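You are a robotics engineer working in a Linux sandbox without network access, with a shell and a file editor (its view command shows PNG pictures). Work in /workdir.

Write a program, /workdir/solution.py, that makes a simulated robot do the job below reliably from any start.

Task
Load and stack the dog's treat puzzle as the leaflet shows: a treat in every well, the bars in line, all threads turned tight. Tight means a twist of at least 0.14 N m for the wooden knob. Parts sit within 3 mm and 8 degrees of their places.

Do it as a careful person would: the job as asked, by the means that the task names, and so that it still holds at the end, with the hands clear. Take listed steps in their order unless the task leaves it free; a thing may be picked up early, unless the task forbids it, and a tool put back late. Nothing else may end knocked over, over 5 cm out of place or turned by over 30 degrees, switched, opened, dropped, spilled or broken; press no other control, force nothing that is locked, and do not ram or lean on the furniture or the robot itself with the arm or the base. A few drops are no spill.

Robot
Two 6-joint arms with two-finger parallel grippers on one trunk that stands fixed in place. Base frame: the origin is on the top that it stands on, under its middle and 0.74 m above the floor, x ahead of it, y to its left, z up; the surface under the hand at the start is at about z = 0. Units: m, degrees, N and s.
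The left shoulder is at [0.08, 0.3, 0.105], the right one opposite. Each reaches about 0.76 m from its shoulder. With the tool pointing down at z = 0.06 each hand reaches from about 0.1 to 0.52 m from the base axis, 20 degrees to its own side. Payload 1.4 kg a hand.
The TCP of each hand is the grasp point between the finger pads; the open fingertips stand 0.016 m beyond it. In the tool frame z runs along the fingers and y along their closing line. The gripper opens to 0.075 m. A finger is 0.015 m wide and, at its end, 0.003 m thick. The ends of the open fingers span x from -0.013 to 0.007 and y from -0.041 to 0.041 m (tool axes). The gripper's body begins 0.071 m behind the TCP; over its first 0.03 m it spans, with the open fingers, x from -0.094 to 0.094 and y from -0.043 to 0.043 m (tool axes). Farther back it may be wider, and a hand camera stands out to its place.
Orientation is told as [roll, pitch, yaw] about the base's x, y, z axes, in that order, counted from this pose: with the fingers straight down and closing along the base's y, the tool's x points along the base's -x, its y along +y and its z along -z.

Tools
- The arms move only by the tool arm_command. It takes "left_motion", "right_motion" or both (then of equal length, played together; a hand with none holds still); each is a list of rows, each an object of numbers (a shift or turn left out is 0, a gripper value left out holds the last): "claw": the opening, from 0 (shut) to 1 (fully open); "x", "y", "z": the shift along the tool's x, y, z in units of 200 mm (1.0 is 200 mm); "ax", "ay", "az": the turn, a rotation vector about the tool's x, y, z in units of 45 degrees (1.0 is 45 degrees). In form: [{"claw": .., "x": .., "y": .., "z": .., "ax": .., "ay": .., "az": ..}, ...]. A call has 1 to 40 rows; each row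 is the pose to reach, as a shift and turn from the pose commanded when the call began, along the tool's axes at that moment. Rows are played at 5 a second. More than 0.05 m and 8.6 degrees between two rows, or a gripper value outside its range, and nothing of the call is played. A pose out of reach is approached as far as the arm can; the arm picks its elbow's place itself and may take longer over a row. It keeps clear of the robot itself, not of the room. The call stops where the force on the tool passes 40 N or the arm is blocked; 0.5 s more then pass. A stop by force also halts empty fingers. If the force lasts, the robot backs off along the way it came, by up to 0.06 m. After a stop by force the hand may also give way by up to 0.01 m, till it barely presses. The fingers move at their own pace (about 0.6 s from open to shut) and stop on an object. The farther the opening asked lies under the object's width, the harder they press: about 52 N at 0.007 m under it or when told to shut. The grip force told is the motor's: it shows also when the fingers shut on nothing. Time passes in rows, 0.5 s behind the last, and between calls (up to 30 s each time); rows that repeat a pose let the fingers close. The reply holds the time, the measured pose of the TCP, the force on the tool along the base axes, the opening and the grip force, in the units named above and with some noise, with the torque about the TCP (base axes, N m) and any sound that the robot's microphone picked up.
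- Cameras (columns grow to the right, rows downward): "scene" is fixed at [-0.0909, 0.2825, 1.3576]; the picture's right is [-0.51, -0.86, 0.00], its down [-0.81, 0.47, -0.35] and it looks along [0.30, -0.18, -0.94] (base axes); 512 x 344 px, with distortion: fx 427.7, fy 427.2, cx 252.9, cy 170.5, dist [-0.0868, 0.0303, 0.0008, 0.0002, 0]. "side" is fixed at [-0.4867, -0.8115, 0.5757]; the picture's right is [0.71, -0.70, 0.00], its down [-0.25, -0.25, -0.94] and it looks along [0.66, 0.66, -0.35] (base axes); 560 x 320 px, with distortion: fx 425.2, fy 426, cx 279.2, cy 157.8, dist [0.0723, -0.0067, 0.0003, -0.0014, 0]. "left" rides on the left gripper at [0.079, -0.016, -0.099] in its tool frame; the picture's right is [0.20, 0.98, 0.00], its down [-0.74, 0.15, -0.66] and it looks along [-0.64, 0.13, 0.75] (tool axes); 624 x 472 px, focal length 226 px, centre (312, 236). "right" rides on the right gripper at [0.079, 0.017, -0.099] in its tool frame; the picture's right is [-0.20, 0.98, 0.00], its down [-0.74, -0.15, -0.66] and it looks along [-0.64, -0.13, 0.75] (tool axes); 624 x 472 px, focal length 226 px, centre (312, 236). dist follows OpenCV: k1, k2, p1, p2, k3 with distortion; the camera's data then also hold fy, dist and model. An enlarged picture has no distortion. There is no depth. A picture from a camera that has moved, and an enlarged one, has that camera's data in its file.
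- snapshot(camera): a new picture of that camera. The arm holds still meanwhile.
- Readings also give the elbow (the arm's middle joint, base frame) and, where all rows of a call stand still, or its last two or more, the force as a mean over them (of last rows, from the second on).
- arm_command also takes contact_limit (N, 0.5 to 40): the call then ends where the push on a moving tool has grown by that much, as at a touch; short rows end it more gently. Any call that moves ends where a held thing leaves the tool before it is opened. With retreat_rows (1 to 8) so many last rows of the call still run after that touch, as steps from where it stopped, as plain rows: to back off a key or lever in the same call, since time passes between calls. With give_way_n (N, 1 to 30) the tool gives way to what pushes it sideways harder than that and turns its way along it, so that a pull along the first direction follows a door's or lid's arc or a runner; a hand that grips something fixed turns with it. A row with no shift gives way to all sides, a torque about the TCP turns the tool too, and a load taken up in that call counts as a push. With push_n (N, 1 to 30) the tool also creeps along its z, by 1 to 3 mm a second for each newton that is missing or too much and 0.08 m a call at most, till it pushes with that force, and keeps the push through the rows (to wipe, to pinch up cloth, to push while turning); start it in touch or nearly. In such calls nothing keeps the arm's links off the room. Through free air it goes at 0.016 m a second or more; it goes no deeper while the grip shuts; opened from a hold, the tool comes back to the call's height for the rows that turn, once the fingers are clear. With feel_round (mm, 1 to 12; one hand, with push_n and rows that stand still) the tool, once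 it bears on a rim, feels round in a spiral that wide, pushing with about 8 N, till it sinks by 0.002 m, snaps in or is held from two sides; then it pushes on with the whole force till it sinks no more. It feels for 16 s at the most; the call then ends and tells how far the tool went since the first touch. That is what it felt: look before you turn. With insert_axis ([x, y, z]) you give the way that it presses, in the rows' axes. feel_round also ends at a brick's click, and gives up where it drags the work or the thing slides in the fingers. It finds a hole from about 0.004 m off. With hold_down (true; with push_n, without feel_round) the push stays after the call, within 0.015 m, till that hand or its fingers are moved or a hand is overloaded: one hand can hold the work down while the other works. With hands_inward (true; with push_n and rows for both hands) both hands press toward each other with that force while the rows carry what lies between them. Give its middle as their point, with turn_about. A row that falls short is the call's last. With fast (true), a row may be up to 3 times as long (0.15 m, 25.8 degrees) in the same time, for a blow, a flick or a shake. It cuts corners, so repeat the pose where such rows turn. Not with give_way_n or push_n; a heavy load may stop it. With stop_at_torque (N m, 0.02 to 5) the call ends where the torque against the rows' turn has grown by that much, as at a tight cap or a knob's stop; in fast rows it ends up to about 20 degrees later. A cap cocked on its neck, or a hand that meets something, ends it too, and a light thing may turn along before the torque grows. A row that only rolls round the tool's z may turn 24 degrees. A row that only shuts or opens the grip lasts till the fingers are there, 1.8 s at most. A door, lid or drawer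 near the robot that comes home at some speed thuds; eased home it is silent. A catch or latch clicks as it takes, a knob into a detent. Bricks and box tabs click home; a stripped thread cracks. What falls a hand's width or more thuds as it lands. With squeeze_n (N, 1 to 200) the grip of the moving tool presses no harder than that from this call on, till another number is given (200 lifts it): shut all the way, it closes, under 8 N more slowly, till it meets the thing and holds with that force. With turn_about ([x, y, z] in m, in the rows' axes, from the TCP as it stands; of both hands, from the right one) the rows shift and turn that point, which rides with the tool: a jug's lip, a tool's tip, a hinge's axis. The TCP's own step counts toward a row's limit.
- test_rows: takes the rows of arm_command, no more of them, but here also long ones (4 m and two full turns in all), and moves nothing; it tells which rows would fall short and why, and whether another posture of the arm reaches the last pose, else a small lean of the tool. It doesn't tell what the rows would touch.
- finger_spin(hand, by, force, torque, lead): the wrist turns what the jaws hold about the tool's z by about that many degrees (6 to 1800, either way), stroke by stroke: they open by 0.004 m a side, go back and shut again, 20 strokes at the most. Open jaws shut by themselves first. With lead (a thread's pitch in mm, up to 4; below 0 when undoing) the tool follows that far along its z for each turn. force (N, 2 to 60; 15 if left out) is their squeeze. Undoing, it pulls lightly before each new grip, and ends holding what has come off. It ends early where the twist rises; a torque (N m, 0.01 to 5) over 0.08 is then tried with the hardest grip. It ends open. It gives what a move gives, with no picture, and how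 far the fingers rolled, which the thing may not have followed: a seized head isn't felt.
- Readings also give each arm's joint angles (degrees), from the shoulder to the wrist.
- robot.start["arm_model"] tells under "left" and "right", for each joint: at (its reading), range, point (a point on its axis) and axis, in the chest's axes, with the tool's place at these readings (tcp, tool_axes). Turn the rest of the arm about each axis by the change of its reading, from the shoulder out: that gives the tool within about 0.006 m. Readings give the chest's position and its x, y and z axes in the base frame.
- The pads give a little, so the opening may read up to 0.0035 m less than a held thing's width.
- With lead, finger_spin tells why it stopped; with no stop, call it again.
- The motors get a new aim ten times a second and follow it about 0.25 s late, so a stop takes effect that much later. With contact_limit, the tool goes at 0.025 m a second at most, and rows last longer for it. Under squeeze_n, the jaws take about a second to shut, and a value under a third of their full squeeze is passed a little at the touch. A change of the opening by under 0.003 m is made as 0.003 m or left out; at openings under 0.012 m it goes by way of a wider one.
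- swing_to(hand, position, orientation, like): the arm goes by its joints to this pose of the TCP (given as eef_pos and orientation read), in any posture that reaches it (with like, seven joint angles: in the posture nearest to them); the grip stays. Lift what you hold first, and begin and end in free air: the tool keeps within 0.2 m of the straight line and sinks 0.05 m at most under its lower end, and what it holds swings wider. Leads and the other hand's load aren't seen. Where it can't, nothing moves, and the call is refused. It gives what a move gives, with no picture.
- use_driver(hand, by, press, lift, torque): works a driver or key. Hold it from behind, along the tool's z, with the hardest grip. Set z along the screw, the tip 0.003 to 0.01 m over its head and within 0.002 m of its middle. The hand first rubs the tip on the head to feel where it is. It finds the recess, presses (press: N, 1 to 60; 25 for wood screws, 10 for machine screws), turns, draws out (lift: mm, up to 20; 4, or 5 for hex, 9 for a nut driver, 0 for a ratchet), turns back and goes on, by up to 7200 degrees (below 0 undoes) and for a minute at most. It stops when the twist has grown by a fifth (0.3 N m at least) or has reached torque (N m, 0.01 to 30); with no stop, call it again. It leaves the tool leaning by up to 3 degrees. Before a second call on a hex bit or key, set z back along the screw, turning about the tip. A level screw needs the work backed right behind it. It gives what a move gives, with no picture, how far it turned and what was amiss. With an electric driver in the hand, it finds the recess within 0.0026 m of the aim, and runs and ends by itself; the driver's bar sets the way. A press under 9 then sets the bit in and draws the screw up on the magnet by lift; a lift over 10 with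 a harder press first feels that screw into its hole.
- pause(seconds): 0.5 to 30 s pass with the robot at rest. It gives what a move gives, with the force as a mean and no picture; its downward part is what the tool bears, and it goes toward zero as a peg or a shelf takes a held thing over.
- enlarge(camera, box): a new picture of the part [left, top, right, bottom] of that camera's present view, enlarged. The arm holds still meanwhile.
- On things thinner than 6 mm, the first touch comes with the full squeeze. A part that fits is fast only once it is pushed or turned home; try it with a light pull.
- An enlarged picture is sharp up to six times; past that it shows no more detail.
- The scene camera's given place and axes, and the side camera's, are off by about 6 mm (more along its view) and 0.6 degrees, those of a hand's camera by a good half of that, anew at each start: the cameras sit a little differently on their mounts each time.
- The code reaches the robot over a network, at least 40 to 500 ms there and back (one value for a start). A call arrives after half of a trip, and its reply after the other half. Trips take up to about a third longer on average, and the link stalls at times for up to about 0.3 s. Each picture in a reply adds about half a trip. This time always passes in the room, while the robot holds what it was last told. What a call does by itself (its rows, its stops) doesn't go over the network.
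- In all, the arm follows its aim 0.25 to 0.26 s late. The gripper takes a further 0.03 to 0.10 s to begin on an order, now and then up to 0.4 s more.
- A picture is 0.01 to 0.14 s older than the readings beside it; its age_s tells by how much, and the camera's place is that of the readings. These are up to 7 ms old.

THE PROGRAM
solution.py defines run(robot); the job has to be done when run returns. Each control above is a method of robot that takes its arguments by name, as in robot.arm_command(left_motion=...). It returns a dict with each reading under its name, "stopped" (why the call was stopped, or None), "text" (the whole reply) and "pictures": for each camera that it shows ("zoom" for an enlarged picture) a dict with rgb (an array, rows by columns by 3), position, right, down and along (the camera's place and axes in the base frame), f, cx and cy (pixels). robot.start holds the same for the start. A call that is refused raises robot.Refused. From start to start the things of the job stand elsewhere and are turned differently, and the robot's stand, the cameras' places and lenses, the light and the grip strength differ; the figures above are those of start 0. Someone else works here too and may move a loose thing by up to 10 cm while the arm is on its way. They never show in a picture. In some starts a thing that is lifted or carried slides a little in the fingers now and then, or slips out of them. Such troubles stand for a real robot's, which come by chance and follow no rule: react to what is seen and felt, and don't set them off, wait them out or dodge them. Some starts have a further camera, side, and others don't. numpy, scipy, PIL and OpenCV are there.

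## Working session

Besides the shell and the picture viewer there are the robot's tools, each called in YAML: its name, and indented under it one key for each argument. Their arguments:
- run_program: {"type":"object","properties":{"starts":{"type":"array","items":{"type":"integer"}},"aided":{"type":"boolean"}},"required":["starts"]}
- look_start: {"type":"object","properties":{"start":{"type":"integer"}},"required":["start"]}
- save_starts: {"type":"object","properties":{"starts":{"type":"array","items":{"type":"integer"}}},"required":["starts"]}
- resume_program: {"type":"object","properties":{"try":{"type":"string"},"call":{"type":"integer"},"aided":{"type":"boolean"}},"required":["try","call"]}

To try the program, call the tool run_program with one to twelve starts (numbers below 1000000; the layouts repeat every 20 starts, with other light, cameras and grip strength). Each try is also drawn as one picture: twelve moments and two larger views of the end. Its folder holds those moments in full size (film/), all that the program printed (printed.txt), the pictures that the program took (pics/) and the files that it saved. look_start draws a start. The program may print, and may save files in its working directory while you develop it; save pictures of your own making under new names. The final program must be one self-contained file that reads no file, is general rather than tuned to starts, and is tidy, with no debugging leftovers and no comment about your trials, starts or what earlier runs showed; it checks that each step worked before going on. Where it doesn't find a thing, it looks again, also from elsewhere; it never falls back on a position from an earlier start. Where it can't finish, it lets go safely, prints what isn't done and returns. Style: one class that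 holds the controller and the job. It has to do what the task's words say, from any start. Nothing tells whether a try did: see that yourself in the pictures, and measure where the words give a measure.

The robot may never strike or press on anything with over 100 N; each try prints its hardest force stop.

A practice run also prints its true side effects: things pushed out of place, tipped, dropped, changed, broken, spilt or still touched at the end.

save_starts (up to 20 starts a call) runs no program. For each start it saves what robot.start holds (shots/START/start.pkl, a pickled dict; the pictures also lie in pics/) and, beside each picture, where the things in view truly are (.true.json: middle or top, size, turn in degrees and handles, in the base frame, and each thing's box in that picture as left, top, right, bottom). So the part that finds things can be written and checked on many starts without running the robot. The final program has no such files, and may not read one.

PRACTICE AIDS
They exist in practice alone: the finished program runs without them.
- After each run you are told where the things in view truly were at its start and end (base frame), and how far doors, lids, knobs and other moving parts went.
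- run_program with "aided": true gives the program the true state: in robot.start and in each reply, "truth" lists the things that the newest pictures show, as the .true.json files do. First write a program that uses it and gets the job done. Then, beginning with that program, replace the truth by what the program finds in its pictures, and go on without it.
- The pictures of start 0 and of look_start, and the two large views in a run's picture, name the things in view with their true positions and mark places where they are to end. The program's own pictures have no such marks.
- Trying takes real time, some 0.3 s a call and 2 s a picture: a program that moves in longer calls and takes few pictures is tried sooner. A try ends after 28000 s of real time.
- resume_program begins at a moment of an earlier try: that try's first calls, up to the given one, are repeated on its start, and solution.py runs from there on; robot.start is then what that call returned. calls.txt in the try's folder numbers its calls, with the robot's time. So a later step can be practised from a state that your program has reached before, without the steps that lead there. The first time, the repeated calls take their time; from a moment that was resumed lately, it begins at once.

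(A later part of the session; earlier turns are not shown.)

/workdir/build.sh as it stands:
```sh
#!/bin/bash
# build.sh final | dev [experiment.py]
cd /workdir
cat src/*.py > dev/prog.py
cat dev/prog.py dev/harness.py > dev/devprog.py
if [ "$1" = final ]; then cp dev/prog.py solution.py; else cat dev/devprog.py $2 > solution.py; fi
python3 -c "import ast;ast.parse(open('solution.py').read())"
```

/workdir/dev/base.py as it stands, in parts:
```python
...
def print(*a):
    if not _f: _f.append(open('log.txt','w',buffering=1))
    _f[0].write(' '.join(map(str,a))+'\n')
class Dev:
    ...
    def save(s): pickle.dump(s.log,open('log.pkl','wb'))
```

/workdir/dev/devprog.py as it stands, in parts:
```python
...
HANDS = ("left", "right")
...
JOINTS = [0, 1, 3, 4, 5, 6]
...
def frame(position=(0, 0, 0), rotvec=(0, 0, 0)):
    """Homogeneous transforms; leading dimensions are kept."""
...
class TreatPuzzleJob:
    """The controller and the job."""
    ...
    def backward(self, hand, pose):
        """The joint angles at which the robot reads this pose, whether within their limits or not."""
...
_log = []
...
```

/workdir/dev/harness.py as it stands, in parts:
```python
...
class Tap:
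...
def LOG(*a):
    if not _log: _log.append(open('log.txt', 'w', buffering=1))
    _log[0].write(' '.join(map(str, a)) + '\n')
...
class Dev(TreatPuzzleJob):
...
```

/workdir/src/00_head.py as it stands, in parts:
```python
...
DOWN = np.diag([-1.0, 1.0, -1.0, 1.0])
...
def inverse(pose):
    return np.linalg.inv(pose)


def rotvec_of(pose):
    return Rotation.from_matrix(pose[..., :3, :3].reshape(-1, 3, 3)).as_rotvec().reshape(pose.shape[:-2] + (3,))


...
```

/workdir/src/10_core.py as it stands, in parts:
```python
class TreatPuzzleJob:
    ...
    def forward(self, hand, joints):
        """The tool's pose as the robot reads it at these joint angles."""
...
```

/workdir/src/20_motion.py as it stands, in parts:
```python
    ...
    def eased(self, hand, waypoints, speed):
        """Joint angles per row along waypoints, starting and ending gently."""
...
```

```bash
cd /workdir && cat dev/harness.py dev/e5.py mont.py
```

```text
# ======== development harness ========
import pickle, time, os, traceback, copy
np.set_printoptions(suppress=True, linewidth=220, precision=1)
class Tap:
    def __init__(s, robot):
        s.r = robot; s.start = robot.start; s.Refused = robot.Refused; s.n = 0; s.truth = robot.start.get('truth')
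        s.f = open('replies.pkl', 'wb'); s.dump('start', {}, robot.start)
    def dump(s, name, kw, r):
        r = dict(r); r['pictures'] = {c: dict(p, rgb=cv2.imencode('.png', p['rgb'])[1]) for c, p in r.get('pictures', {}).items()}
        pickle.dump((name, kw, r), s.f); s.f.flush()
    def __getattr__(s, name):
        def call(**kw):
            s.n += 1
            r = getattr(s.r, name)(**kw); s.dump(name, kw, r)
            if r.get('pictures') and r.get('truth'): s.truth = r['truth']
            extra = {k: v for k, v in r.items() if not k.startswith(('left_', 'right_', 'chest', 'time_s', 'text', 'pictures', 'truth', 'taken')) and 'joints allow' not in k and v and name != 'enlarge'}
            if extra: LOG('   !!', s.n, name, extra)
            return r
        return call
_log = []
def LOG(*a):
    if not _log: _log.append(open('log.txt', 'w', buffering=1))
    _log[0].write(' '.join(map(str, a)) + '\n')
def PS(T): return '%s %s' % (T[:3, 3] * 1e3, np.degrees([lean(T), heading(T)]))
class Dev(TreatPuzzleJob):
    save_fits = True
    def follow(s, hand, path, opening=None, touching=False, **o):
        ok = super().follow(hand, path, opening, touching, **o)
        G, T = s.tool_at(hand, path[-1]), s.pose(hand)
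        LOG('  mv', s.robot.n, hand[0], len(path), 'T' if touching else '', G[:3, 3] * 1e3, 'err', (T - G)[:3, 3] * 1e3, np.degrees(rotvec_of(T @ inverse(G))), 'F', s.reply[hand + '_force'], 'op', s.opening(hand))
        return ok
    def set_grip(s, hand, opening, **o):
        super().set_grip(hand, opening, **o); LOG('  grip', s.robot.n, hand[0], round(opening, 4), '->', s.opening(hand), s.reply[hand + '_grip_force'])
    def fit(s, view, names):
        t = time.time()
        if s.save_fits: s.checkpoint('f%03d' % s.robot.n, (view, list(names)))
        state, cov, shares = super().fit(view, names)
        old = s.state; sc = 2 if view.camera in HANDS else 1.5
        im = cv2.resize((255 * (np.clip(view.rgb[..., ::-1], 0, 255) / 255) ** .8).astype(np.uint8), None, fx=sc, fy=sc, interpolation=cv2.INTER_CUBIC)
        for n in names:
            if n not in shares: LOG('  see', s.robot.n, view.camera, n, 'not in view'); continue
            A = inverse(s.camera_pose(view)) @ s.pose(n); s.state = state; B = inverse(s.camera_pose(view)) @ s.pose(n)
            E = s.visible_edges(view, n); P = s.pose(n); tr = ''
            if s.robot.truth and n not in HANDS:
                c = [t_ for t_ in s.robot.truth if all(w in t_['name'].split() for w in n.split() if not w.isdigit())]
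                if c:
                    t_ = min(c, key=lambda t_: np.linalg.norm(t_['centre'] - P[:3, 3])); mid = apply(P, np.array([0, 0, t_['size'][2] / 2]))[0]
                    tr = 'vs truth %s yaw %.1f tilt %s' % ((mid - t_['centre']) * 1e3, wrap(np.degrees(heading(P)) - t_['yaw'], 180), t_['tilt'])
            LOG('  see', s.robot.n, view.camera, n, len(E), 'q=%.2f' % shares[n], PS(P), 'moved', s.camera_pose(view)[:3, :3] @ (B - A)[:3, 3] * 1e3, tr)
            for u in s.pixels(view, apply(B, E[:, 0])): cv2.circle(im, tuple(int(v) for v in ((u + .5) * sc - .5) * 16), 12, (255, 255, 0) if shares[n] > .45 else (255, 0, 255), -1, cv2.LINE_AA, 4)
            s.state = old
        cv2.putText(im, str(s.robot.n), (5, 25), 0, .9, (255, 255, 255), 2)
        os.makedirs('fits', exist_ok=True); f = 'fits/%03d.jpg' % s.robot.n
        while os.path.exists(f) and s.save_fits: f = f[:-4] + 'b.jpg'
        cv2.imwrite(f, im[:640] if view.camera in HANDS else im)
        return state, cov, shares
    def checkpoint(s, tag, extra=None):
        os.makedirs('ck', exist_ok=True); f = 'ck/%s.pkl' % tag
        while os.path.exists(f): f = f[:-4] + 'b.pkl'
        if extra: v = copy.copy(extra[0]); v.rgb = cv2.imencode('.png', np.clip(np.rint(v.rgb), 0, 255).astype(np.uint8))[1]; extra = (v, extra[1])
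        else: LOG('== checkpoint', tag, 'call', s.robot.n)
        d = {k: v for k, v in s.__dict__.items() if k != 'robot'}; d['reply'] = {k: v for k, v in s.reply.items() if k != 'pictures'}
        pickle.dump((d, s.robot.n, extra), open(f, 'wb'))
    @classmethod
    def restore(cls, robot, folder, tag):
        s = cls.__new__(cls); d, n, extra = pickle.load(open('%s/ck/%s.pkl' % (folder, tag), 'rb')); s.__dict__.update(d); s.robot = robot; robot.n = n
        robot.start = pickle.load(open(folder + '/replies.pkl', 'rb'))[2]
        for p in robot.start['pictures'].values(): p['rgb'] = cv2.imdecode(p['rgb'], 1)
        if extra: extra[0].rgb = cv2.imdecode(extra[0].rgb, 1).astype(np.float32)
        return (s, *extra) if extra else s
def _traced(name):
    def f(s, *a, **k):
        LOG('>', name, *[x for x in a if isinstance(x, (str, int))], '@', s.robot.n, 't', s.reply['time_s'])
        try: return getattr(TreatPuzzleJob, name)(s, *a, **k)
        except Trouble as e: LOG('> TROUBLE in', name, e); raise
    return f
for _n in ('survey', 'pick', 'load_well', 'stack_bar', 'fit_knob', 'shift_base', 'recover', 'calibrate', 'line_up', 'screw_down', 'inspect'):
    if hasattr(TreatPuzzleJob, _n): setattr(Dev, _n, _traced(_n))
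def run(robot):
    j = Dev(Tap(robot)); j.run(); j.checkpoint('end')
def run(robot):
    j = Dev(Tap(robot))
    T = {t['name']: t for t in robot.start['truth']}
    for h in HANDS: j.park(h)
    for h in HANDS:
        j.measure(j.view(h), [h]); LOG(j.state[j.slots[h+' mount']]*1e3)
    j.robot.snapshot(camera='scene')
    for y in (-0.33, -0.11, 0.11, 0.35): j.scene_view([0.33, y, 0], 0.21)
    def put(n, kind, t, dy=0): j.believe(n, kind, frame(np.r_[np.array(t['centre'][:2])+np.random.normal(0,.004,2), t['foot_top_z'][0]], [0, 0, np.radians(t['yaw']+dy)]), [6, 6, .2], [.1, .1, 1.5])
    put('base', 'base', T['treat puzzle base']); put('blue bar', 'bar', T['blue treat bar']); put('yellow bar', 'bar', T['yellow treat bar']); put('red bar', 'cover', T['red cover bar'])
    put('knob', 'knob', T['wooden knob']); put('treat tray', 'treat tray', T['dog treat tray'], 90); put('parts tray', 'parts tray', T['puzzle parts tray'], 90)
    tr = []
    for i, t in enumerate(robot.start['truth']):
        if t['name'].endswith('dog treat'): tr.append(t['name'].split()[0] + ' treat %d' % i); put(tr[-1], 'treat', t)
    j.measure(j.scene_view(j.pose('base')[:3, 3], .15), ['base'])
    j.measure(j.scene_view(j.pose('treat tray')[:3, 3], .15), tr + ['knob', 'treat tray'])
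    j.measure(j.scene_view(j.pose('blue bar')[:3, 3], .17), ['blue bar', 'yellow bar', 'red bar'])
    def lookat(h, n, names, roll=0, z=.13):
        p = j.pose(n)[:3, 3]; d = p - j.arms[h].foot; az = np.arctan2(d[1], d[0])
        G = frame([p[0], p[1], z], [0, 0, az]) @ frame([-.01, 0, 0], [0, -.3, 0]) @ turn('z', roll) @ DOWN
        while j.joint_room(h, j.joints_for(h, G)) < 4: G = frame(-.01 * unit(d * [1, 1, 0])) @ G
        j.travel(h, j.joints_for(h, G)); j.measure(j.view(h), names); return G
    lookat('left', 'blue bar', ['blue bar', 'yellow bar', 'red bar'])
    G = lookat('left', 'base', ['base'], z=.15); j.settle('left', G); j.measure(j.view('left'), ['base'])
    j.park('left')
    lookat('right', 'base', ['base'], z=.15)
    G = lookat('right', 'treat tray', tr + ['knob', 'treat tray'], z=.1); j.settle('right', G)
    lookat('right', tr[0], tr + ['knob', 'treat tray'], z=.07, roll=.7)
    for h in HANDS: x = j.state[j.slots[h]]; LOG(np.degrees(x[:6]), x[6:9] * 1e3, np.degrees(x[9:]))
import sys
from PIL import Image
def mont(files,out,cols=3,scale=1.0):
    ims=[Image.open(f).convert('RGB') for f in files]
    ims=[i.resize((int(i.width*scale),int(i.height*scale)),Image.LANCZOS) for i in ims]
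    w=max(i.width for i in ims);h=max(i.height for i in ims)
    W=Image.new('RGB',(w*min(cols,len(ims)),h*((len(ims)+cols-1)//cols)))
    for k,i in enumerate(ims): W.paste(i,((k%cols)*w,(k//cols)*h))
    W.save(out)
if __name__=='__main__':
    mont(sys.argv[4:],sys.argv[1],int(sys.argv[2]),float(sys.argv[3]))
```

```bash
cd /workdir && ls runs/007_start8 runs/007_start8/fits runs/007_start8/pics && cut -c1-200 runs/007_start8/log.txt | grep -E "mv|!!" 
```

```text
runs/007_start8:
calls.txt
ck
film
film.png
fits
log.txt
pics
printed.txt
replies.pkl
solution.py

runs/007_start8/fits:
003.jpg
004.jpg
010.jpg
011.jpg
011b.jpg
011bb.jpg
011bbb.jpg
011bbbb.jpg
012.jpg
014.jpg
016.jpg
022.jpg
025.jpg
027.jpg
027b.jpg
027bb.jpg
034.jpg
034b.jpg

runs/007_start8/pics:
000_left.json
000_left.png
000_right.json
000_right.png
000_scene.json
000_scene.png
000_side.json
000_side.png
004_left.json
004_left.png
005_right.json
005_right.png
006_scene.json
006_scene.png
007_zoom.json
007_zoom.png
008_zoom.json
008_zoom.png
009_zoom.json
009_zoom.png
010_zoom.json
010_zoom.png
011_zoom.json
011_zoom.png
012_zoom.json
012_zoom.png
013_zoom.json
013_zoom.png
016_left.json
016_left.png
018_left.json
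018_left.png
025_left.json
025_left.png
030_right.json
030_right.png
032_right.json
032_right.png
041_right.json
041_right.png
  mv 1 l 14  [134.8 460.4 154.9] err [-3.   0.3 -0.1] [-0.2  0.8 -0.7] F [1.4, 1.8, 1.8] op 0.075
  mv 2 r 14  [ 134.8 -460.   155. ] err [-0.5 -0.5  2.4] [-0.2  0.5  0.2] F [1.7, -1.9, 2.1] op 0.075
  mv 13 l 12  [270.3 328.7 130. ] err [-0.5 -2.3  0.8] [-1.1 -0.6  1.4] F [1.8, 0.5, 2.2] op 0.075
  mv 15 l 13  [221.7  91.1 150. ] err [ 0.3 -3.8 -1.9] [ 0.2 -0.3 -0.9] F [-0.2, 1.8, -1.9] op 0.075
  mv 17 l 1  [221.7  91.1 150. ] err [-0.2  0.4 -1.2] [0.3 0.2 0.1] F [0.3, -1.3, -2.2] op 0.075
  mv 18 l 1  [221.7  91.1 150. ] err [0.6 0.  2.3] [-0.6 -0.5 -0. ] F [0.3, -0.5, -2.4] op 0.075
  mv 19 l 1  [221.7  91.1 150. ] err [-1.3  0.2 -0.8] [ 0.1  0.4 -0. ] F [0.0, 1.1, -0.5] op 0.075
  mv 20 l 1  [221.7  91.1 150. ] err [ 1.7 -0.3  0.9] [-0.3 -0.3 -0.1] F [-0.1, -2.6, -0.3] op 0.075
  mv 21 l 1  [221.7  91.1 150. ] err [-2.6 -0.4 -1.6] [0.4 0.6 0.1] F [0.2, 0.5, 1.3] op 0.075
  mv 23 l 23  [152.6 442.4 152.6] err [-1.7 -0.   0.8] [ 0.4  0.2 -0.6] F [1.9, 1.2, 1.1] op 0.075
  mv 24 r 26  [223.7  73.9 150. ] err [ 0.7 -0.9 -2.2] [0.9 0.6 0.2] F [-1.1, -4.2, -2.5] op 0.075
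  mv 26 r 12  [ 255.1 -227.6  100. ] err [1.9 0.7 0.8] [-0.8  0.6 -0. ] F [2.5, 0.6, 1.2] op 0.075
  mv 28 r 1  [ 255.1 -227.7  100. ] err [ 0.2 -1.1  1.5] [-0.  -0.5 -0.2] F [1.3, 1.9, 0.8] op 0.075
  mv 29 r 1  [ 255.1 -227.6  100. ] err [-1.7 -0.6 -1.2] [ 0.   0.1 -0. ] F [-1.6, -1.9, 0.9] op 0.075
  mv 30 r 1  [ 255.1 -227.6  100. ] err [0.8 0.  0.4] [ 0.  -0.1  0.1] F [-2.8, -0.3, -1.8] op 0.075
  mv 31 r 1  [ 255.1 -227.6  100. ] err [0.6 0.3 1. ] [ 0.1 -0.3 -0.3] F [2.0, 0.3, 0.7] op 0.075
  mv 32 r 1  [ 255.1 -227.6  100. ] err [-1.4  0.3 -1.1] [0.2 0.3 0. ] F [0.2, 2.2, 1.4] op 0.075
  mv 33 r 10  [ 334.5 -176.8   69.9] err [-0.3  0.   1.5] [-0.2  0.2 -0.1] F [-1.4, -1.4, -0.8] op 0.075
```

View /workdir/runs/007_start8/fits/034.jpg

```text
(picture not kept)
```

View /workdir/runs/007_start8/fits/011.jpg

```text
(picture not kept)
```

View /workdir/start0/pics/000_scene.png

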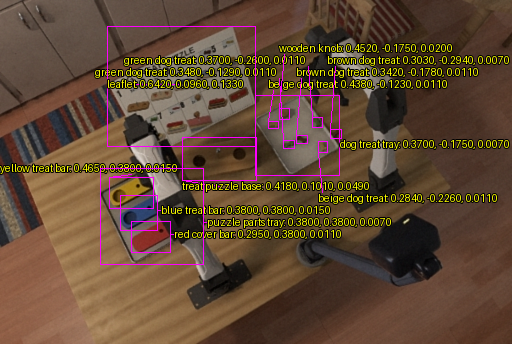

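```bash
cd /workdir && export OMP_NUM_THREADS=1 OPENBLAS_NUM_THREADS=1 && cat > dev/fr.py <<'EOF'
import sys; sys.path.insert(0,'dev')
from devprog import *
import devprog
devprog._log.append(open('/dev/null','w'))
def load(folder):
    f=open(folder+'/replies.pkl','rb'); R=[]
    while True:
        try: R.append(pickle.load(f))
        except EOFError: return R
def fake(folder):
    R=load(folder); st=R[0][2]
    for p in st['pictures'].values(): p['rgb']=cv2.imdecode(p['rgb'],1)
    return SimpleNamespace(start=st,n=0,truth=st.get('truth')),R
if __name__=='__main__':
    np.set_printoptions(precision=2)
    rb,R=fake(sys.argv[1]); j=TreatPuzzleJob(rb)
    cmd={h:j.arms[h].command for h in HANDS}; prev={h:np.degrees(j.arms[h].joints) for h in HANDS}; pc=dict(prev)
    for i,(n,kw,r) in enumerate(R):
        if n!='arm_command': continue
        for h in HANDS:
            if h+'_motion' in kw:
                w=kw[h+'_motion'][-1]
                cmd[h]=cmd[h]@frame([w.get(k,0)*.2 for k in 'xyz'],[w.get(k,0)*np.radians(45) for k in ('ax','ay','az')])
                c=np.degrees(j.backward(h,cmd[h])); q=np.array(r[h+'_joint angles'])[JOINTS]
                print(i,h[0],len(kw[h+'_motion']),'dc',c-pc[h],'dq',q-prev[h],'lag',c-q); prev[h]=q; pc[h]=c
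EOF
python3 dev/fr.py runs/007_start8
```

```text
1 l 15 dc [-65.8  -43.11  34.39   0.9    0.89  -0.79] dq [-65.74 -42.31  33.71   0.9    1.06  -1.41] lag [-0.06 -0.8   0.68 -0.   -0.17  0.62]
2 r 15 dc [-65.86 -43.96  38.81  -4.19   0.69  -1.02] dq [-65.4  -43.26  37.53  -3.29   0.86  -0.64] lag [-0.46 -0.7   1.28 -0.9  -0.17 -0.38]
13 l 13 dc [ 58.18  -1.74   7.15 -15.85  -1.18   1.76] dq [ 57.4  -2.3   7.4 -15.2  -1.3   2.4] lag [ 0.72 -0.24  0.43 -0.65 -0.05 -0.02]
15 l 14 dc [ 64.54  11.69 -14.17  -1.58   4.42  -1.81] dq [ 65.2  11.3 -13.1  -2.1   4.   -1.4] lag [ 0.06  0.14 -0.64 -0.13  0.37 -0.42]
17 l 2 dc [-1.52 -2.   -0.26  1.32 -1.34  1.27] dq [-1.1 -0.8 -0.2  0.6 -0.6  0.6] lag [-0.36 -1.06 -0.7   0.59 -0.37  0.25]
18 l 2 dc [-0.02 -0.21 -0.07 -0.89 -0.05 -0.85] dq [-0.1 -0.8  0.  -0.3  0.  -0.2] lag [-0.27 -0.46 -0.77  0.01 -0.42 -0.4 ]
19 l 2 dc [ 0.8   1.58 -0.05  1.04 -0.05  0.86] dq [ 0.4  0.7  0.   0.4 -0.3  0.2] lag [ 0.12  0.42 -0.82  0.65 -0.17  0.26]
20 l 2 dc [-0.77 -1.1  -0.06 -0.98  0.91 -0.86] dq [-0.5 -0.2 -0.1 -0.4  0.3 -0.4] lag [-0.14 -0.48 -0.77  0.07  0.44 -0.2 ]
21 l 2 dc [ 0.91  1.1   1.23  1.04 -0.71  1.06] dq [ 0.8  0.4  0.1  0.5 -0.2  0.8] lag [-0.04  0.22  0.35  0.61 -0.07  0.06]
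23 l 24 dc [-122.43   -9.58    6.03   16.11   -2.37   -1.77] dq [-122.    -8.9    6.    16.2   -2.1   -1.7] lag [-0.46 -0.46  0.38  0.52 -0.34 -0.01]
24 r 27 dc [131.83  43.68 -44.67  -8.47  -1.15  -0.01] dq [130.9  41.8 -41.7 -10.   -1.6  -0.4] lag [ 0.47  1.18 -1.69  0.63  0.28  0.01]
26 r 13 dc [-47.06 -46.74  58.55 -12.36  -1.22   1.98] dq [-46.2 -44.4  56.3 -11.7  -0.6   1.5] lag [-0.39 -1.16  0.56 -0.04 -0.34  0.5 ]
28 r 2 dc [-0.24 -1.02  1.1  -0.27 -0.49 -0.96] dq [-0.4 -1.5  1.1 -0.2 -0.3 -0.2] lag [-0.23 -0.68  0.56 -0.1  -0.53 -0.26]
29 r 2 dc [ 0.88  1.48 -0.   -0.06 -0.18  0.  ] dq [ 0.4  0.2  0.5 -0.1 -0.3  0. ] lag [ 0.24  0.6   0.06 -0.06 -0.41 -0.26]
30 r 2 dc [ 0.06  0.31 -1.62  0.03  0.76  0.01] dq [-0.1  0.4 -0.6  0.   0.1 -0.2] lag [ 0.4   0.51 -0.96 -0.03  0.25 -0.05]
31 r 2 dc [ 0.06 -1.09  1.3   0.04  0.03  0.96] dq [ 0.2 -0.2  0.   0.   0.1  0.5] lag [ 0.26 -0.39  0.33  0.01  0.18  0.4 ]
32 r 2 dc [-0.76  1.1   0.13  0.03 -0.76 -1.05] dq [-0.4  0.   0.4  0.  -0.4 -0.3] lag [-0.1   0.72  0.06  0.04 -0.18 -0.35]
33 r 11 dc [ 10.61  20.29  -9.96 -11.76   2.73 -34.37] dq [ 10.3  20.4  -9.3 -11.1   2.2 -34.2] lag [ 0.2   0.61 -0.6  -0.62  0.35 -0.53]
```

```bash
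cd /workdir && cat > dev/e6.py <<'EOF'
def run(robot):
    j = Dev(Tap(robot)); h='right'; arm=j.arms[h]; rng=np.random.default_rng(1)
    np.set_printoptions(precision=2)
    def send(cs):
        poses=j.forward(h,np.array(cs)); steps=inverse(arm.command)@poses
        rows=[dict(zip(("x","y","z","ax","ay","az"),r)) for r in np.c_[steps[:,:3,3]/.2,rotvec_of(steps)/np.radians(45)].tolist()]
        r=j.robot.arm_command(right_motion=rows); arm.command=poses[-1]; return r
    def show(tag,c,r): LOG(tag,r['time_s'],'c',np.degrees(c-q0),'lag',np.degrees(c)-np.array(r[h+'_joint angles'])[JOINTS],'dpos',(np.array(r[h+'_eef_pos'])-j.forward(h,c)[:3,3])*1e3, r[h+'_force'])
    q0=j.backward(h,frame([.33,-.2,.12],[0,-.15,0])@DOWN)
    r=send(list(j.eased(h,np.linspace(arm.joints,q0,5),.12))); show('long',q0,r)
    for t in (.5,.5,1,2,5): show('pause',q0,j.robot.pause(seconds=t))
    c=q0.copy()
    for sgn in (1,-1,1):
        for i in range(10):
            c=c+sgn*np.radians(.2); show('step',c,send([c]))
        for t in (.5,2): show('pause',c,j.robot.pause(seconds=t))
    for amp,n in ((-2,1),(2,1),(-2,4),(2,4),(-2,10),(2,10),(-1.2,1),(1.2,1),(-1.2,4),(1.2,4),(-5,5),(5,5)):
        cs=[c+np.radians(amp)*(i+1)/n for i in range(n)]; c=cs[-1]; show('ramp %s %s'%(amp,n),c,send(cs))
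        for t in (.5,1): show('pause',c,j.robot.pause(seconds=t))
    for amp,n,rep in ((1.5,8,1),(1.5,8,1),(1,8,1),(1,8,1),(1,6,2),(1,6,2),(2,12,1),(2,12,1)):
        d=np.radians(rng.choice([-2,2],6)); cs=[q0+d*(1-(i+1)/3) for i in range(-1,3)]; c=q0.copy()
        cs+=[c+np.radians(amp)*(1-i/n)*(-1)**i for i in range(n) for _ in range(rep)]+[c]
        show('dither %s %s %s'%(amp,n,rep),c,send([cs[0]]*2+cs)); show('pause',c,j.robot.pause(seconds=1))
EOF
./build.sh dev dev/e6.py
```

```text
(no output)
```

run_program:
  starts: [8]
  aided: true

```text
start 8: the program crashed; ended at 136 s after 91 calls; force stops 0; side effects: none; picture: runs/008_start8/film.png
truly, at the start (base frame, m): treat puzzle base middle [0.227, 0.084, 0.049], turned -1.0 degrees; beige dog treat middle [0.343, -0.171, 0.011], turned -122.0 degrees; beige dog treat middle [0.305, -0.343, 0.007], turned 146.0 degrees; blue treat bar middle [0.28, 0.33, 0.015], turned -90.0 degrees; brown dog treat middle [0.3, -0.241, 0.011], turned 88.0 degrees; brown dog treat middle [0.245, -0.248, 0.011], turned 16.0 degrees; yellow treat bar middle [0.365, 0.33, 0.015], turned -90.0 degrees; green dog treat middle [0.248, -0.179, 0.011], turned -95.0 degrees; green dog treat middle [0.194, -0.245, 0.011], turned -60.0 degrees; red cover bar middle [0.195, 0.33, 0.011], turned -90.0 degrees; wooden knob middle [0.352, -0.225, 0.02], turned 90.0 degrees; puzzle parts tray middle [0.28, 0.33, 0.007], turned -90.0 degrees; dog treat tray middle [0.27, -0.225, 0.007], turned -90.0 degrees; leaflet middle [0.541, 0.034, 0.133], turned -90.0 degrees
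truly, at the end (base frame, m): treat puzzle base middle [0.227, 0.084, 0.049], turned -1.0 degrees; beige dog treat middle [0.343, -0.171, 0.011], turned -122.0 degrees; beige dog treat middle [0.305, -0.343, 0.007], turned 146.0 degrees; blue treat bar middle [0.28, 0.33, 0.015], turned -90.0 degrees; brown dog treat middle [0.3, -0.241, 0.011], turned 88.0 degrees; brown dog treat middle [0.245, -0.248, 0.011], turned 16.0 degrees; yellow treat bar middle [0.365, 0.33, 0.015], turned -90.0 degrees; green dog treat middle [0.248, -0.179, 0.011], turned -95.0 degrees; green dog treat middle [0.194, -0.245, 0.011], turned -60.0 degrees; red cover bar middle [0.195, 0.33, 0.011], turned -90.0 degrees; wooden knob middle [0.352, -0.225, 0.02], turned 90.0 degrees; dog treat tray middle [0.27, -0.225, 0.007], turned -90.0 degrees; puzzle parts tray middle [0.28, 0.33, 0.007], turned -90.0 degrees; leaflet middle [0.541, 0.034, 0.133], turned -90.0 degrees
Traceback (most recent call last):
  File "solution.py", line 741, in run
    show('dither %s %s %s'%(amp,n,rep),c,send([cs[0]]*2+cs)); show('pause',c,j.robot.pause(seconds=1))
                                         ~~~~^^^^^^^^^^^^^^
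  File "solution.py", line 725, in send
    r=j.robot.arm_command(right_motion=rows); arm.command=poses[-1]; return r
  File "solution.py", line 652, in call
    r = getattr(s.r, name)(**kw); s.dump(name, kw, r)
Refused: row 8 steps farther than a row can; nothing moved
```

```bash
cd /workdir && sed -E 's/ c \[ *([-0-9.]+)[^]]*\]/ c \1/' runs/008_start8/log.txt | cut -c1-130
```

```text
long 2.1 c 0. lag [ 0.17 -0.89  0.71 -0.35  0.2   0.37] dpos [ 1.5  0.  -1.3] [4.9, 1.6, 2.6]
pause 3.2 c 0. lag [ 0.17 -0.79  0.51 -0.25  0.2   0.07] dpos [ 1.   0.  -1.7] [3.3, 0.0, 1.3]
pause 4.3 c 0. lag [ 0.17 -0.79  0.51 -0.25  0.2   0.07] dpos [ 1.   0.  -1.7] [2.4, -0.1, 0.8]
pause 6.1 c 0. lag [ 0.17 -0.79  0.51 -0.25  0.2   0.07] dpos [ 1.   0.  -1.7] [3.8, -0.1, 0.9]
pause 8.7 c 0. lag [ 0.17 -0.79  0.51 -0.25  0.2   0.07] dpos [ 1.   0.  -1.7] [3.4, -0.3, 1.0]
pause 14.4 c 0. lag [ 0.17 -0.79  0.51 -0.25  0.2   0.07] dpos [ 1.   0.  -1.7] [3.6, -0.1, 0.5]
step 15.2 c 0.2 lag [ 0.17 -0.39  0.31 -0.05  0.3   0.37] dpos [ 0.73 -0.49 -0.63] [3.3, -0.3, 1.5]
step 16.1 c 0.4 lag [-0.03 -0.29  0.41  0.15  0.1   0.27] dpos [1.97 0.73 0.62] [1.7, 0.5, 1.2]
step 16.9 c 0.6 lag [ 0.17 -0.09  0.11  0.25  0.4   0.17] dpos [1.32 0.26 0.05] [-0.6, -0.9, -0.1]
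step 17.8 c 0.8 lag [0.27 0.11 0.21 0.45 0.3  0.27] dpos [2.68 0.21 1.55] [0.9, -0.4, 1.8]
step 18.6 c 1. lag [0.37 0.31 0.21 0.35 0.6  0.47] dpos [2.34 0.08 2.23] [0.0, -1.2, 0.7]
step 19.5 c 1.2 lag [ 0.17  0.51 -0.09  0.55  0.4   0.47] dpos [1.8  0.06 2.09] [0.8, 0.3, 1.0]
step 20.4 c 1.4 lag [0.37 0.51 0.11 0.65 0.6  0.27] dpos [2.78 0.65 2.62] [-0.5, -1.2, 1.9]
step 21.2 c 1.6 lag [0.37 0.31 0.21 0.45 0.5  0.47] dpos [ 2.65 -0.04  2.32] [0.3, -0.9, 1.7]
step 22.0 c 1.8 lag [0.17 0.61 0.41 0.65 0.3  0.47] dpos [4.04 0.79 3.71] [0.9, -1.1, 0.9]
step 22.9 c 2. lag [0.17 0.41 0.41 0.45 0.3  0.37] dpos [3.32 0.73 3.46] [0.7, -0.6, 0.2]
pause 24.0 c 2. lag [0.17 0.41 0.41 0.45 0.3  0.37] dpos [3.42 0.73 3.46] [-0.1, -1.1, 1.5]
pause 26.7 c 2. lag [0.17 0.41 0.41 0.45 0.3  0.37] dpos [3.42 0.73 3.46] [-0.1, -0.4, 1.4]
step 27.5 c 1.8 lag [0.07 0.21 0.21 0.25 0.1  0.17] dpos [1.34 0.29 1.61] [1.8, 0.4, 1.2]
step 28.4 c 1.6 lag [ 0.07  0.01  0.01  0.05 -0.    0.07] dpos [ 0.05 -0.64 -0.18] [0.5, 0.2, 0.2]
step 29.2 c 1.4 lag [-0.13 -0.19 -0.19 -0.15 -0.2  -0.23] dpos [-1.72 -0.65 -1.68] [0.2, 0.9, 1.0]
step 30.0 c 1.2 lag [-0.13 -0.39 -0.39 -0.35 -0.2  -0.33] dpos [-3.2  -1.14 -3.21] [2.5, 1.1, -0.5]
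step 30.9 c 1. lag [-0.23 -0.59 -0.59 -0.55 -0.3  -0.43] dpos [-4.56 -1.52 -4.67] [0.2, 0.9, -1.6]
step 31.7 c 0.8 lag [-0.23 -0.59 -0.69 -0.45 -0.2  -0.13] dpos [-4.82 -1.39 -5.15] [1.4, 0.7, -0.6]
step 32.6 c 0.6 lag [-0.33 -0.49 -0.79 -0.45 -0.4  -0.33] dpos [-5.08 -1.34 -5.35] [-1.0, -0.2, -1.7]
step 33.4 c 0.4 lag [-0.23 -0.59 -0.79 -0.45 -0.3  -0.33] dpos [-5.33 -1.47 -5.78] [-3.5, -0.2, -3.7]
step 34.3 c 0.2 lag [-0.33 -0.39 -0.69 -0.35 -0.4  -0.53] dpos [-4.77 -0.99 -5.13] [0.2, 0.7, -2.3]
step 35.1 c 0. lag [-0.23 -0.49 -0.69 -0.55 -0.3  -0.53] dpos [-5.1 -1.3 -4.9] [-1.2, 0.2, -2.0]
pause 36.2 c 0. lag [-0.23 -0.49 -0.69 -0.55 -0.3  -0.53] dpos [-5.1 -1.3 -4.9] [-0.7, 1.0, -1.4]
pause 38.9 c 0. lag [-0.23 -0.49 -0.69 -0.55 -0.3  -0.53] dpos [-5.1 -1.3 -4.9] [-1.0, 0.1, -1.8]
step 39.8 c 0.2 lag [-0.13 -0.29 -0.49 -0.35 -0.1  -0.23] dpos [-3.47 -1.29 -3.23] [-0.7, 0.0, -1.4]
step 40.7 c 0.4 lag [ 0.07 -0.09 -0.29 -0.15 -0.   -0.03] dpos [-1.83 -1.07 -1.48] [0.8, -0.3, -0.3]
step 41.5 c 0.6 lag [ 0.17  0.11 -0.09  0.05  0.2   0.17] dpos [-0.08 -0.44  0.05] [2.2, 0.5, 1.5]
step 42.3 c 0.8 lag [0.27 0.31 0.11 0.25 0.4  0.37] dpos [1.48 0.01 1.65] [1.4, -0.2, 0.4]
step 43.2 c 1. lag [0.37 0.51 0.01 0.45 0.4  0.57] dpos [ 1.94 -0.62  2.03] [3.3, 0.1, 1.7]
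step 44.0 c 1.2 lag [0.27 0.51 0.21 0.35 0.4  0.27] dpos [ 2.   -0.14  2.99] [-0.6, -1.1, 0.2]
step 44.9 c 1.4 lag [0.47 0.41 0.31 0.55 0.6  0.47] dpos [3.58 0.15 3.22] [0.6, -0.8, 1.4]
step 45.7 c 1.6 lag [0.37 0.41 0.41 0.25 0.5  0.47] dpos [2.65 0.16 3.62] [0.2, -1.1, 1.3]
step 46.5 c 1.8 lag [0.17 0.61 0.31 0.45 0.3  0.47] dpos [2.64 0.49 3.81] [1.5, 0.4, 1.3]
step 47.4 c 2. lag [ 0.07  0.11  0.51 -0.15  0.3   0.27] dpos [1.32 0.33 2.76] [0.1, 0.0, 0.3]
pause 48.5 c 2. lag [ 0.07  0.11  0.51 -0.15  0.3   0.27] dpos [1.42 0.43 2.76] [-0.2, -1.8, 0.2]
pause 51.2 c 2. lag [ 0.07  0.11  0.51 -0.15  0.3   0.27] dpos [1.42 0.43 2.76] [-1.4, -1.4, 0.4]
ramp -2 1 52.0 c 0. lag [-0.63 -0.89 -0.59 -0.55 -0.5  -0.73] dpos [-5.2  0.4 -6.4] [-0.2, 0.7, -3.0]
pause 53.1 c 0. lag [-0.63 -0.89 -0.29 -0.55 -0.5  -0.73] dpos [-3.9  0.7 -5.1] [-0.7, 0.6, -2.0]
pause 54.8 c 0. lag [-0.63 -0.89 -0.29 -0.55 -0.5  -0.73] dpos [-3.9  0.7 -5.1] [0.4, 1.2, -1.3]
ramp 2 1 55.6 c 2. lag [0.17 0.51 1.01 0.05 0.3  0.27] dpos [4.22 1.23 6.16] [-1.0, -1.6, 0.4]
pause 56.8 c 2. lag [0.17 0.51 1.01 0.05 0.3  0.27] dpos [4.12 1.33 6.16] [-0.4, -0.2, 1.8]
pause 58.4 c 2. lag [0.17 0.51 1.01 0.05 0.3  0.27] dpos [4.12 1.33 6.16] [1.0, -0.6, 1.8]
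ramp -2 4 59.9 c 0. lag [-0.63 -0.39 -0.69 -0.45 -0.4  -0.43] dpos [-5.4  0.3 -4.8] [-3.3, -1.0, -2.5]
pause 61.0 c 0. lag [-0.63 -0.39 -0.59 -0.35 -0.4  -0.53] dpos [-4.8  0.2 -4.3] [-1.0, 0.4, -2.1]
pause 62.6 c 0. lag [-0.63 -0.39 -0.59 -0.35 -0.4  -0.53] dpos [-4.8  0.2 -4.3] [-0.3, -0.6, -1.2]
ramp 2 4 64.1 c 2. lag [0.17 0.61 0.31 0.45 0.3  0.27] dpos [2.72 1.13 3.96] [1.1, -0.9, 0.9]
pause 65.2 c 2. lag [0.17 0.61 0.31 0.35 0.4  0.27] dpos [2.62 1.13 3.96] [0.8, -0.9, 0.9]
pause 66.8 c 2. lag [0.17 0.61 0.31 0.35 0.4  0.27] dpos [2.62 1.13 3.96] [0.2, -0.5, 1.5]
ramp -2 10 69.5 c 0. lag [-0.23 -0.79 -0.39 -0.35 -0.5  -0.53] dpos [-2.7 -1.1 -5.3] [-0.2, 0.2, -1.1]
pause 70.6 c 0. lag [-0.23 -0.79 -0.39 -0.35 -0.5  -0.53] dpos [-2.8 -1.1 -5.3] [0.5, 0.8, -2.1]
pause 72.2 c 0. lag [-0.23 -0.79 -0.39 -0.35 -0.5  -0.53] dpos [-2.8 -1.1 -5.3] [-0.1, 0.8, -1.7]
ramp 2 10 74.9 c 2. lag [0.27 0.61 0.51 0.35 0.2  0.37] dpos [3.22 0.63 4.36] [-2.2, -2.0, 0.3]
pause 76.0 c 2. lag [0.17 0.51 0.51 0.15 0.2  0.07] dpos [2.72 0.33 3.96] [0.2, -1.0, 0.4]
pause 77.7 c 2. lag [0.17 0.51 0.51 0.15 0.2  0.07] dpos [2.72 0.33 3.96] [-0.1, -0.2, 0.1]
ramp -1.2 1 78.5 c 0.8 lag [-0.43 -0.69 -0.59 -0.35 -0.2  -0.53] dpos [-4.82  0.01 -5.25] [-0.9, 1.4, -1.9]
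pause 79.7 c 0.8 lag [-0.43 -0.69 -0.59 -0.35 -0.2  -0.53] dpos [-4.82  0.01 -5.25] [-0.5, 0.4, -2.1]
pause 81.3 c 0.8 lag [-0.43 -0.69 -0.59 -0.35 -0.2  -0.53] dpos [-4.82  0.01 -5.25] [-0.5, 0.7, -1.4]
ramp 1.2 1 82.1 c 2. lag [ 0.07  0.51  0.51  0.25  0.1  -0.03] dpos [3.12 1.23 3.96] [2.2, 0.3, 2.0]
pause 83.3 c 2. lag [ 0.07  0.51  0.51  0.25  0.1  -0.03] dpos [3.12 1.23 3.96] [0.9, -0.4, 2.3]
pause 84.9 c 2. lag [ 0.07  0.51  0.51  0.25  0.1  -0.03] dpos [3.12 1.23 3.96] [0.5, -0.6, 1.5]
ramp -1.2 4 86.4 c 0.8 lag [-0.43 -0.59 -0.59 -0.45 -0.3  -0.63] dpos [-4.42 -0.39 -4.95] [-3.2, -0.4, -2.9]
pause 87.5 c 0.8 lag [-0.43 -0.59 -0.59 -0.45 -0.3  -0.63] dpos [-4.32 -0.49 -4.85] [-0.2, 0.7, -1.2]
pause 89.2 c 0.8 lag [-0.43 -0.59 -0.59 -0.45 -0.3  -0.63] dpos [-4.32 -0.49 -4.85] [-1.2, -0.9, -2.2]
ramp 1.2 4 90.6 c 2. lag [0.27 0.51 0.31 0.35 0.4  0.37] dpos [2.62 0.23 3.36] [0.2, -0.3, 1.0]
pause 91.7 c 2. lag [0.27 0.51 0.31 0.35 0.4  0.37] dpos [2.62 0.23 3.26] [0.6, 0.2, 1.5]
pause 93.3 c 2. lag [0.27 0.51 0.31 0.35 0.4  0.37] dpos [2.62 0.23 3.26] [1.0, -1.0, 1.2]
ramp -5 5 95.0 c -3. lag [-0.23 -0.79 -0.69 -0.45 -0.3  -0.23] dpos [-4.05 -1.09 -7.71] [-0.8, 1.1, -1.8]
pause 96.1 c -3. lag [-0.23 -0.79 -0.69 -0.45 -0.3  -0.23] dpos [-4.05 -1.19 -7.71] [-0.2, 1.1, -1.6]
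pause 97.8 c -3. lag [-0.23 -0.79 -0.69 -0.45 -0.3  -0.23] dpos [-4.05 -1.19 -7.71] [-0.6, 1.1, -1.1]
ramp 5 5 99.4 c 2. lag [0.37 0.61 0.61 0.35 0.4  0.37] dpos [4.32 0.43 4.76] [0.4, 1.3, 1.5]
pause 100.5 c 2. lag [0.37 0.61 0.61 0.35 0.4  0.37] dpos [4.02 0.43 4.86] [0.4, -1.1, 1.4]
pause 102.2 c 2. lag [0.37 0.61 0.61 0.35 0.4  0.37] dpos [4.02 0.43 4.86] [0.2, -0.7, 1.0]
dither 1.5 8 1 105.8 c 0. lag [ 0.07 -0.39  0.21 -0.15 -0.    0.17] dpos [ 0.2 -0.4 -1. ] [0.8, 0.1, 0.8]
pause 107.5 c 0. lag [ 0.07 -0.39  0.21 -0.15 -0.    0.17] dpos [ 0.2 -0.4 -1. ] [0.0, 0.5, -0.5]
dither 1.5 8 1 111.1 c 0. lag [-0.23  0.21 -0.09 -0.25 -0.2  -0.43] dpos [-1.4  0.6  0.3] [1.7, 0.5, 0.6]
pause 112.8 c 0. lag [-0.23  0.21 -0.09 -0.25 -0.1  -0.43] dpos [-1.4  0.6  0.3] [-0.1, -0.5, -0.1]
dither 1 8 1 116.4 c 0. lag [-0.03 -0.19 -0.09 -0.05 -0.1  -0.03] dpos [-0.7 -0.7 -1.3] [0.9, 0.8, 0.3]
pause 118.0 c 0. lag [-0.03 -0.19 -0.09 -0.05 -0.1  -0.03] dpos [-0.7 -0.7 -1.3] [0.4, -0.2, -0.5]
dither 1 8 1 121.7 c 0. lag [ 0.17 -0.19  0.21  0.05 -0.1   0.07] dpos [ 1.7 -0.9  0.3] [3.2, 1.0, 1.3]
pause 123.3 c 0. lag [ 0.07 -0.19  0.31  0.05 -0.1  -0.03] dpos [ 1.6 -0.5  0.3] [1.4, -0.3, 0.9]
dither 1 6 2 127.8 c 0. lag [ 0.07 -0.09 -0.29  0.25 -0.2  -0.03] dpos [-0.3 -1.  -1.8] [1.0, 0.9, 0.5]
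pause 129.4 c 0. lag [ 0.07 -0.09 -0.29  0.25 -0.2  -0.03] dpos [-0.3 -1.  -1.8] [2.1, 0.6, 0.9]
dither 1 6 2 133.8 c 0. lag [ 0.17 -0.19  0.11 -0.05 -0.1   0.27] dpos [ 0.2 -1.3 -0.8] [0.8, 0.5, -0.8]
pause 135.5 c 0. lag [ 0.17 -0.19  0.11 -0.05 -0.1   0.27] dpos [ 0.2 -1.3 -0.8] [0.7, 0.3, 0.0]
```

```bash
cd /workdir && export OMP_NUM_THREADS=1 OPENBLAS_NUM_THREADS=1 && ls runs/00[2-6]*/pics/*zoom*.png | head -40; python3 - <<'EOF'
from PIL import Image
a=Image.open('runs/007_start8/pics/041_right.png'); b=Image.open('runs/007_start8/pics/032_right.png')
W=Image.new('RGB',(1240,900))
W.paste(a.crop((200,0,490,210)).resize((1160,840),Image.BICUBIC),(0,0))
W.crop((0,0,1160,840)).save('view/t.png')
EOF
```

```text
runs/002_start13/pics/001_zoom.png
runs/002_start13/pics/002_zoom.png
runs/002_start13/pics/003_zoom.png
runs/002_start13/pics/004_zoom.png
runs/002_start13/pics/005_zoom.png
runs/002_start13/pics/006_zoom.png
runs/002_start13/pics/007_zoom.png
runs/004_start18/pics/014_zoom.png
runs/004_start18/pics/018_zoom.png
runs/004_start18/pics/022_zoom.png
runs/004_start18/pics/023_zoom.png
runs/004_start18/pics/026_zoom.png
runs/004_start18/pics/027_zoom.png
runs/004_start18/pics/028_zoom.png
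runs/004_start18/pics/030_zoom.png
runs/004_start18/pics/031_zoom.png
runs/004_start18/pics/032_zoom.png
runs/004_start18/pics/033_zoom.png
runs/004_start18/pics/034_zoom.png
runs/004_start18/pics/035_zoom.png
runs/004_start18/pics/036_zoom.png
runs/004_start18/pics/047_zoom.png
runs/004_start18/pics/121_zoom.png
runs/004_start18/pics/124_zoom.png
```

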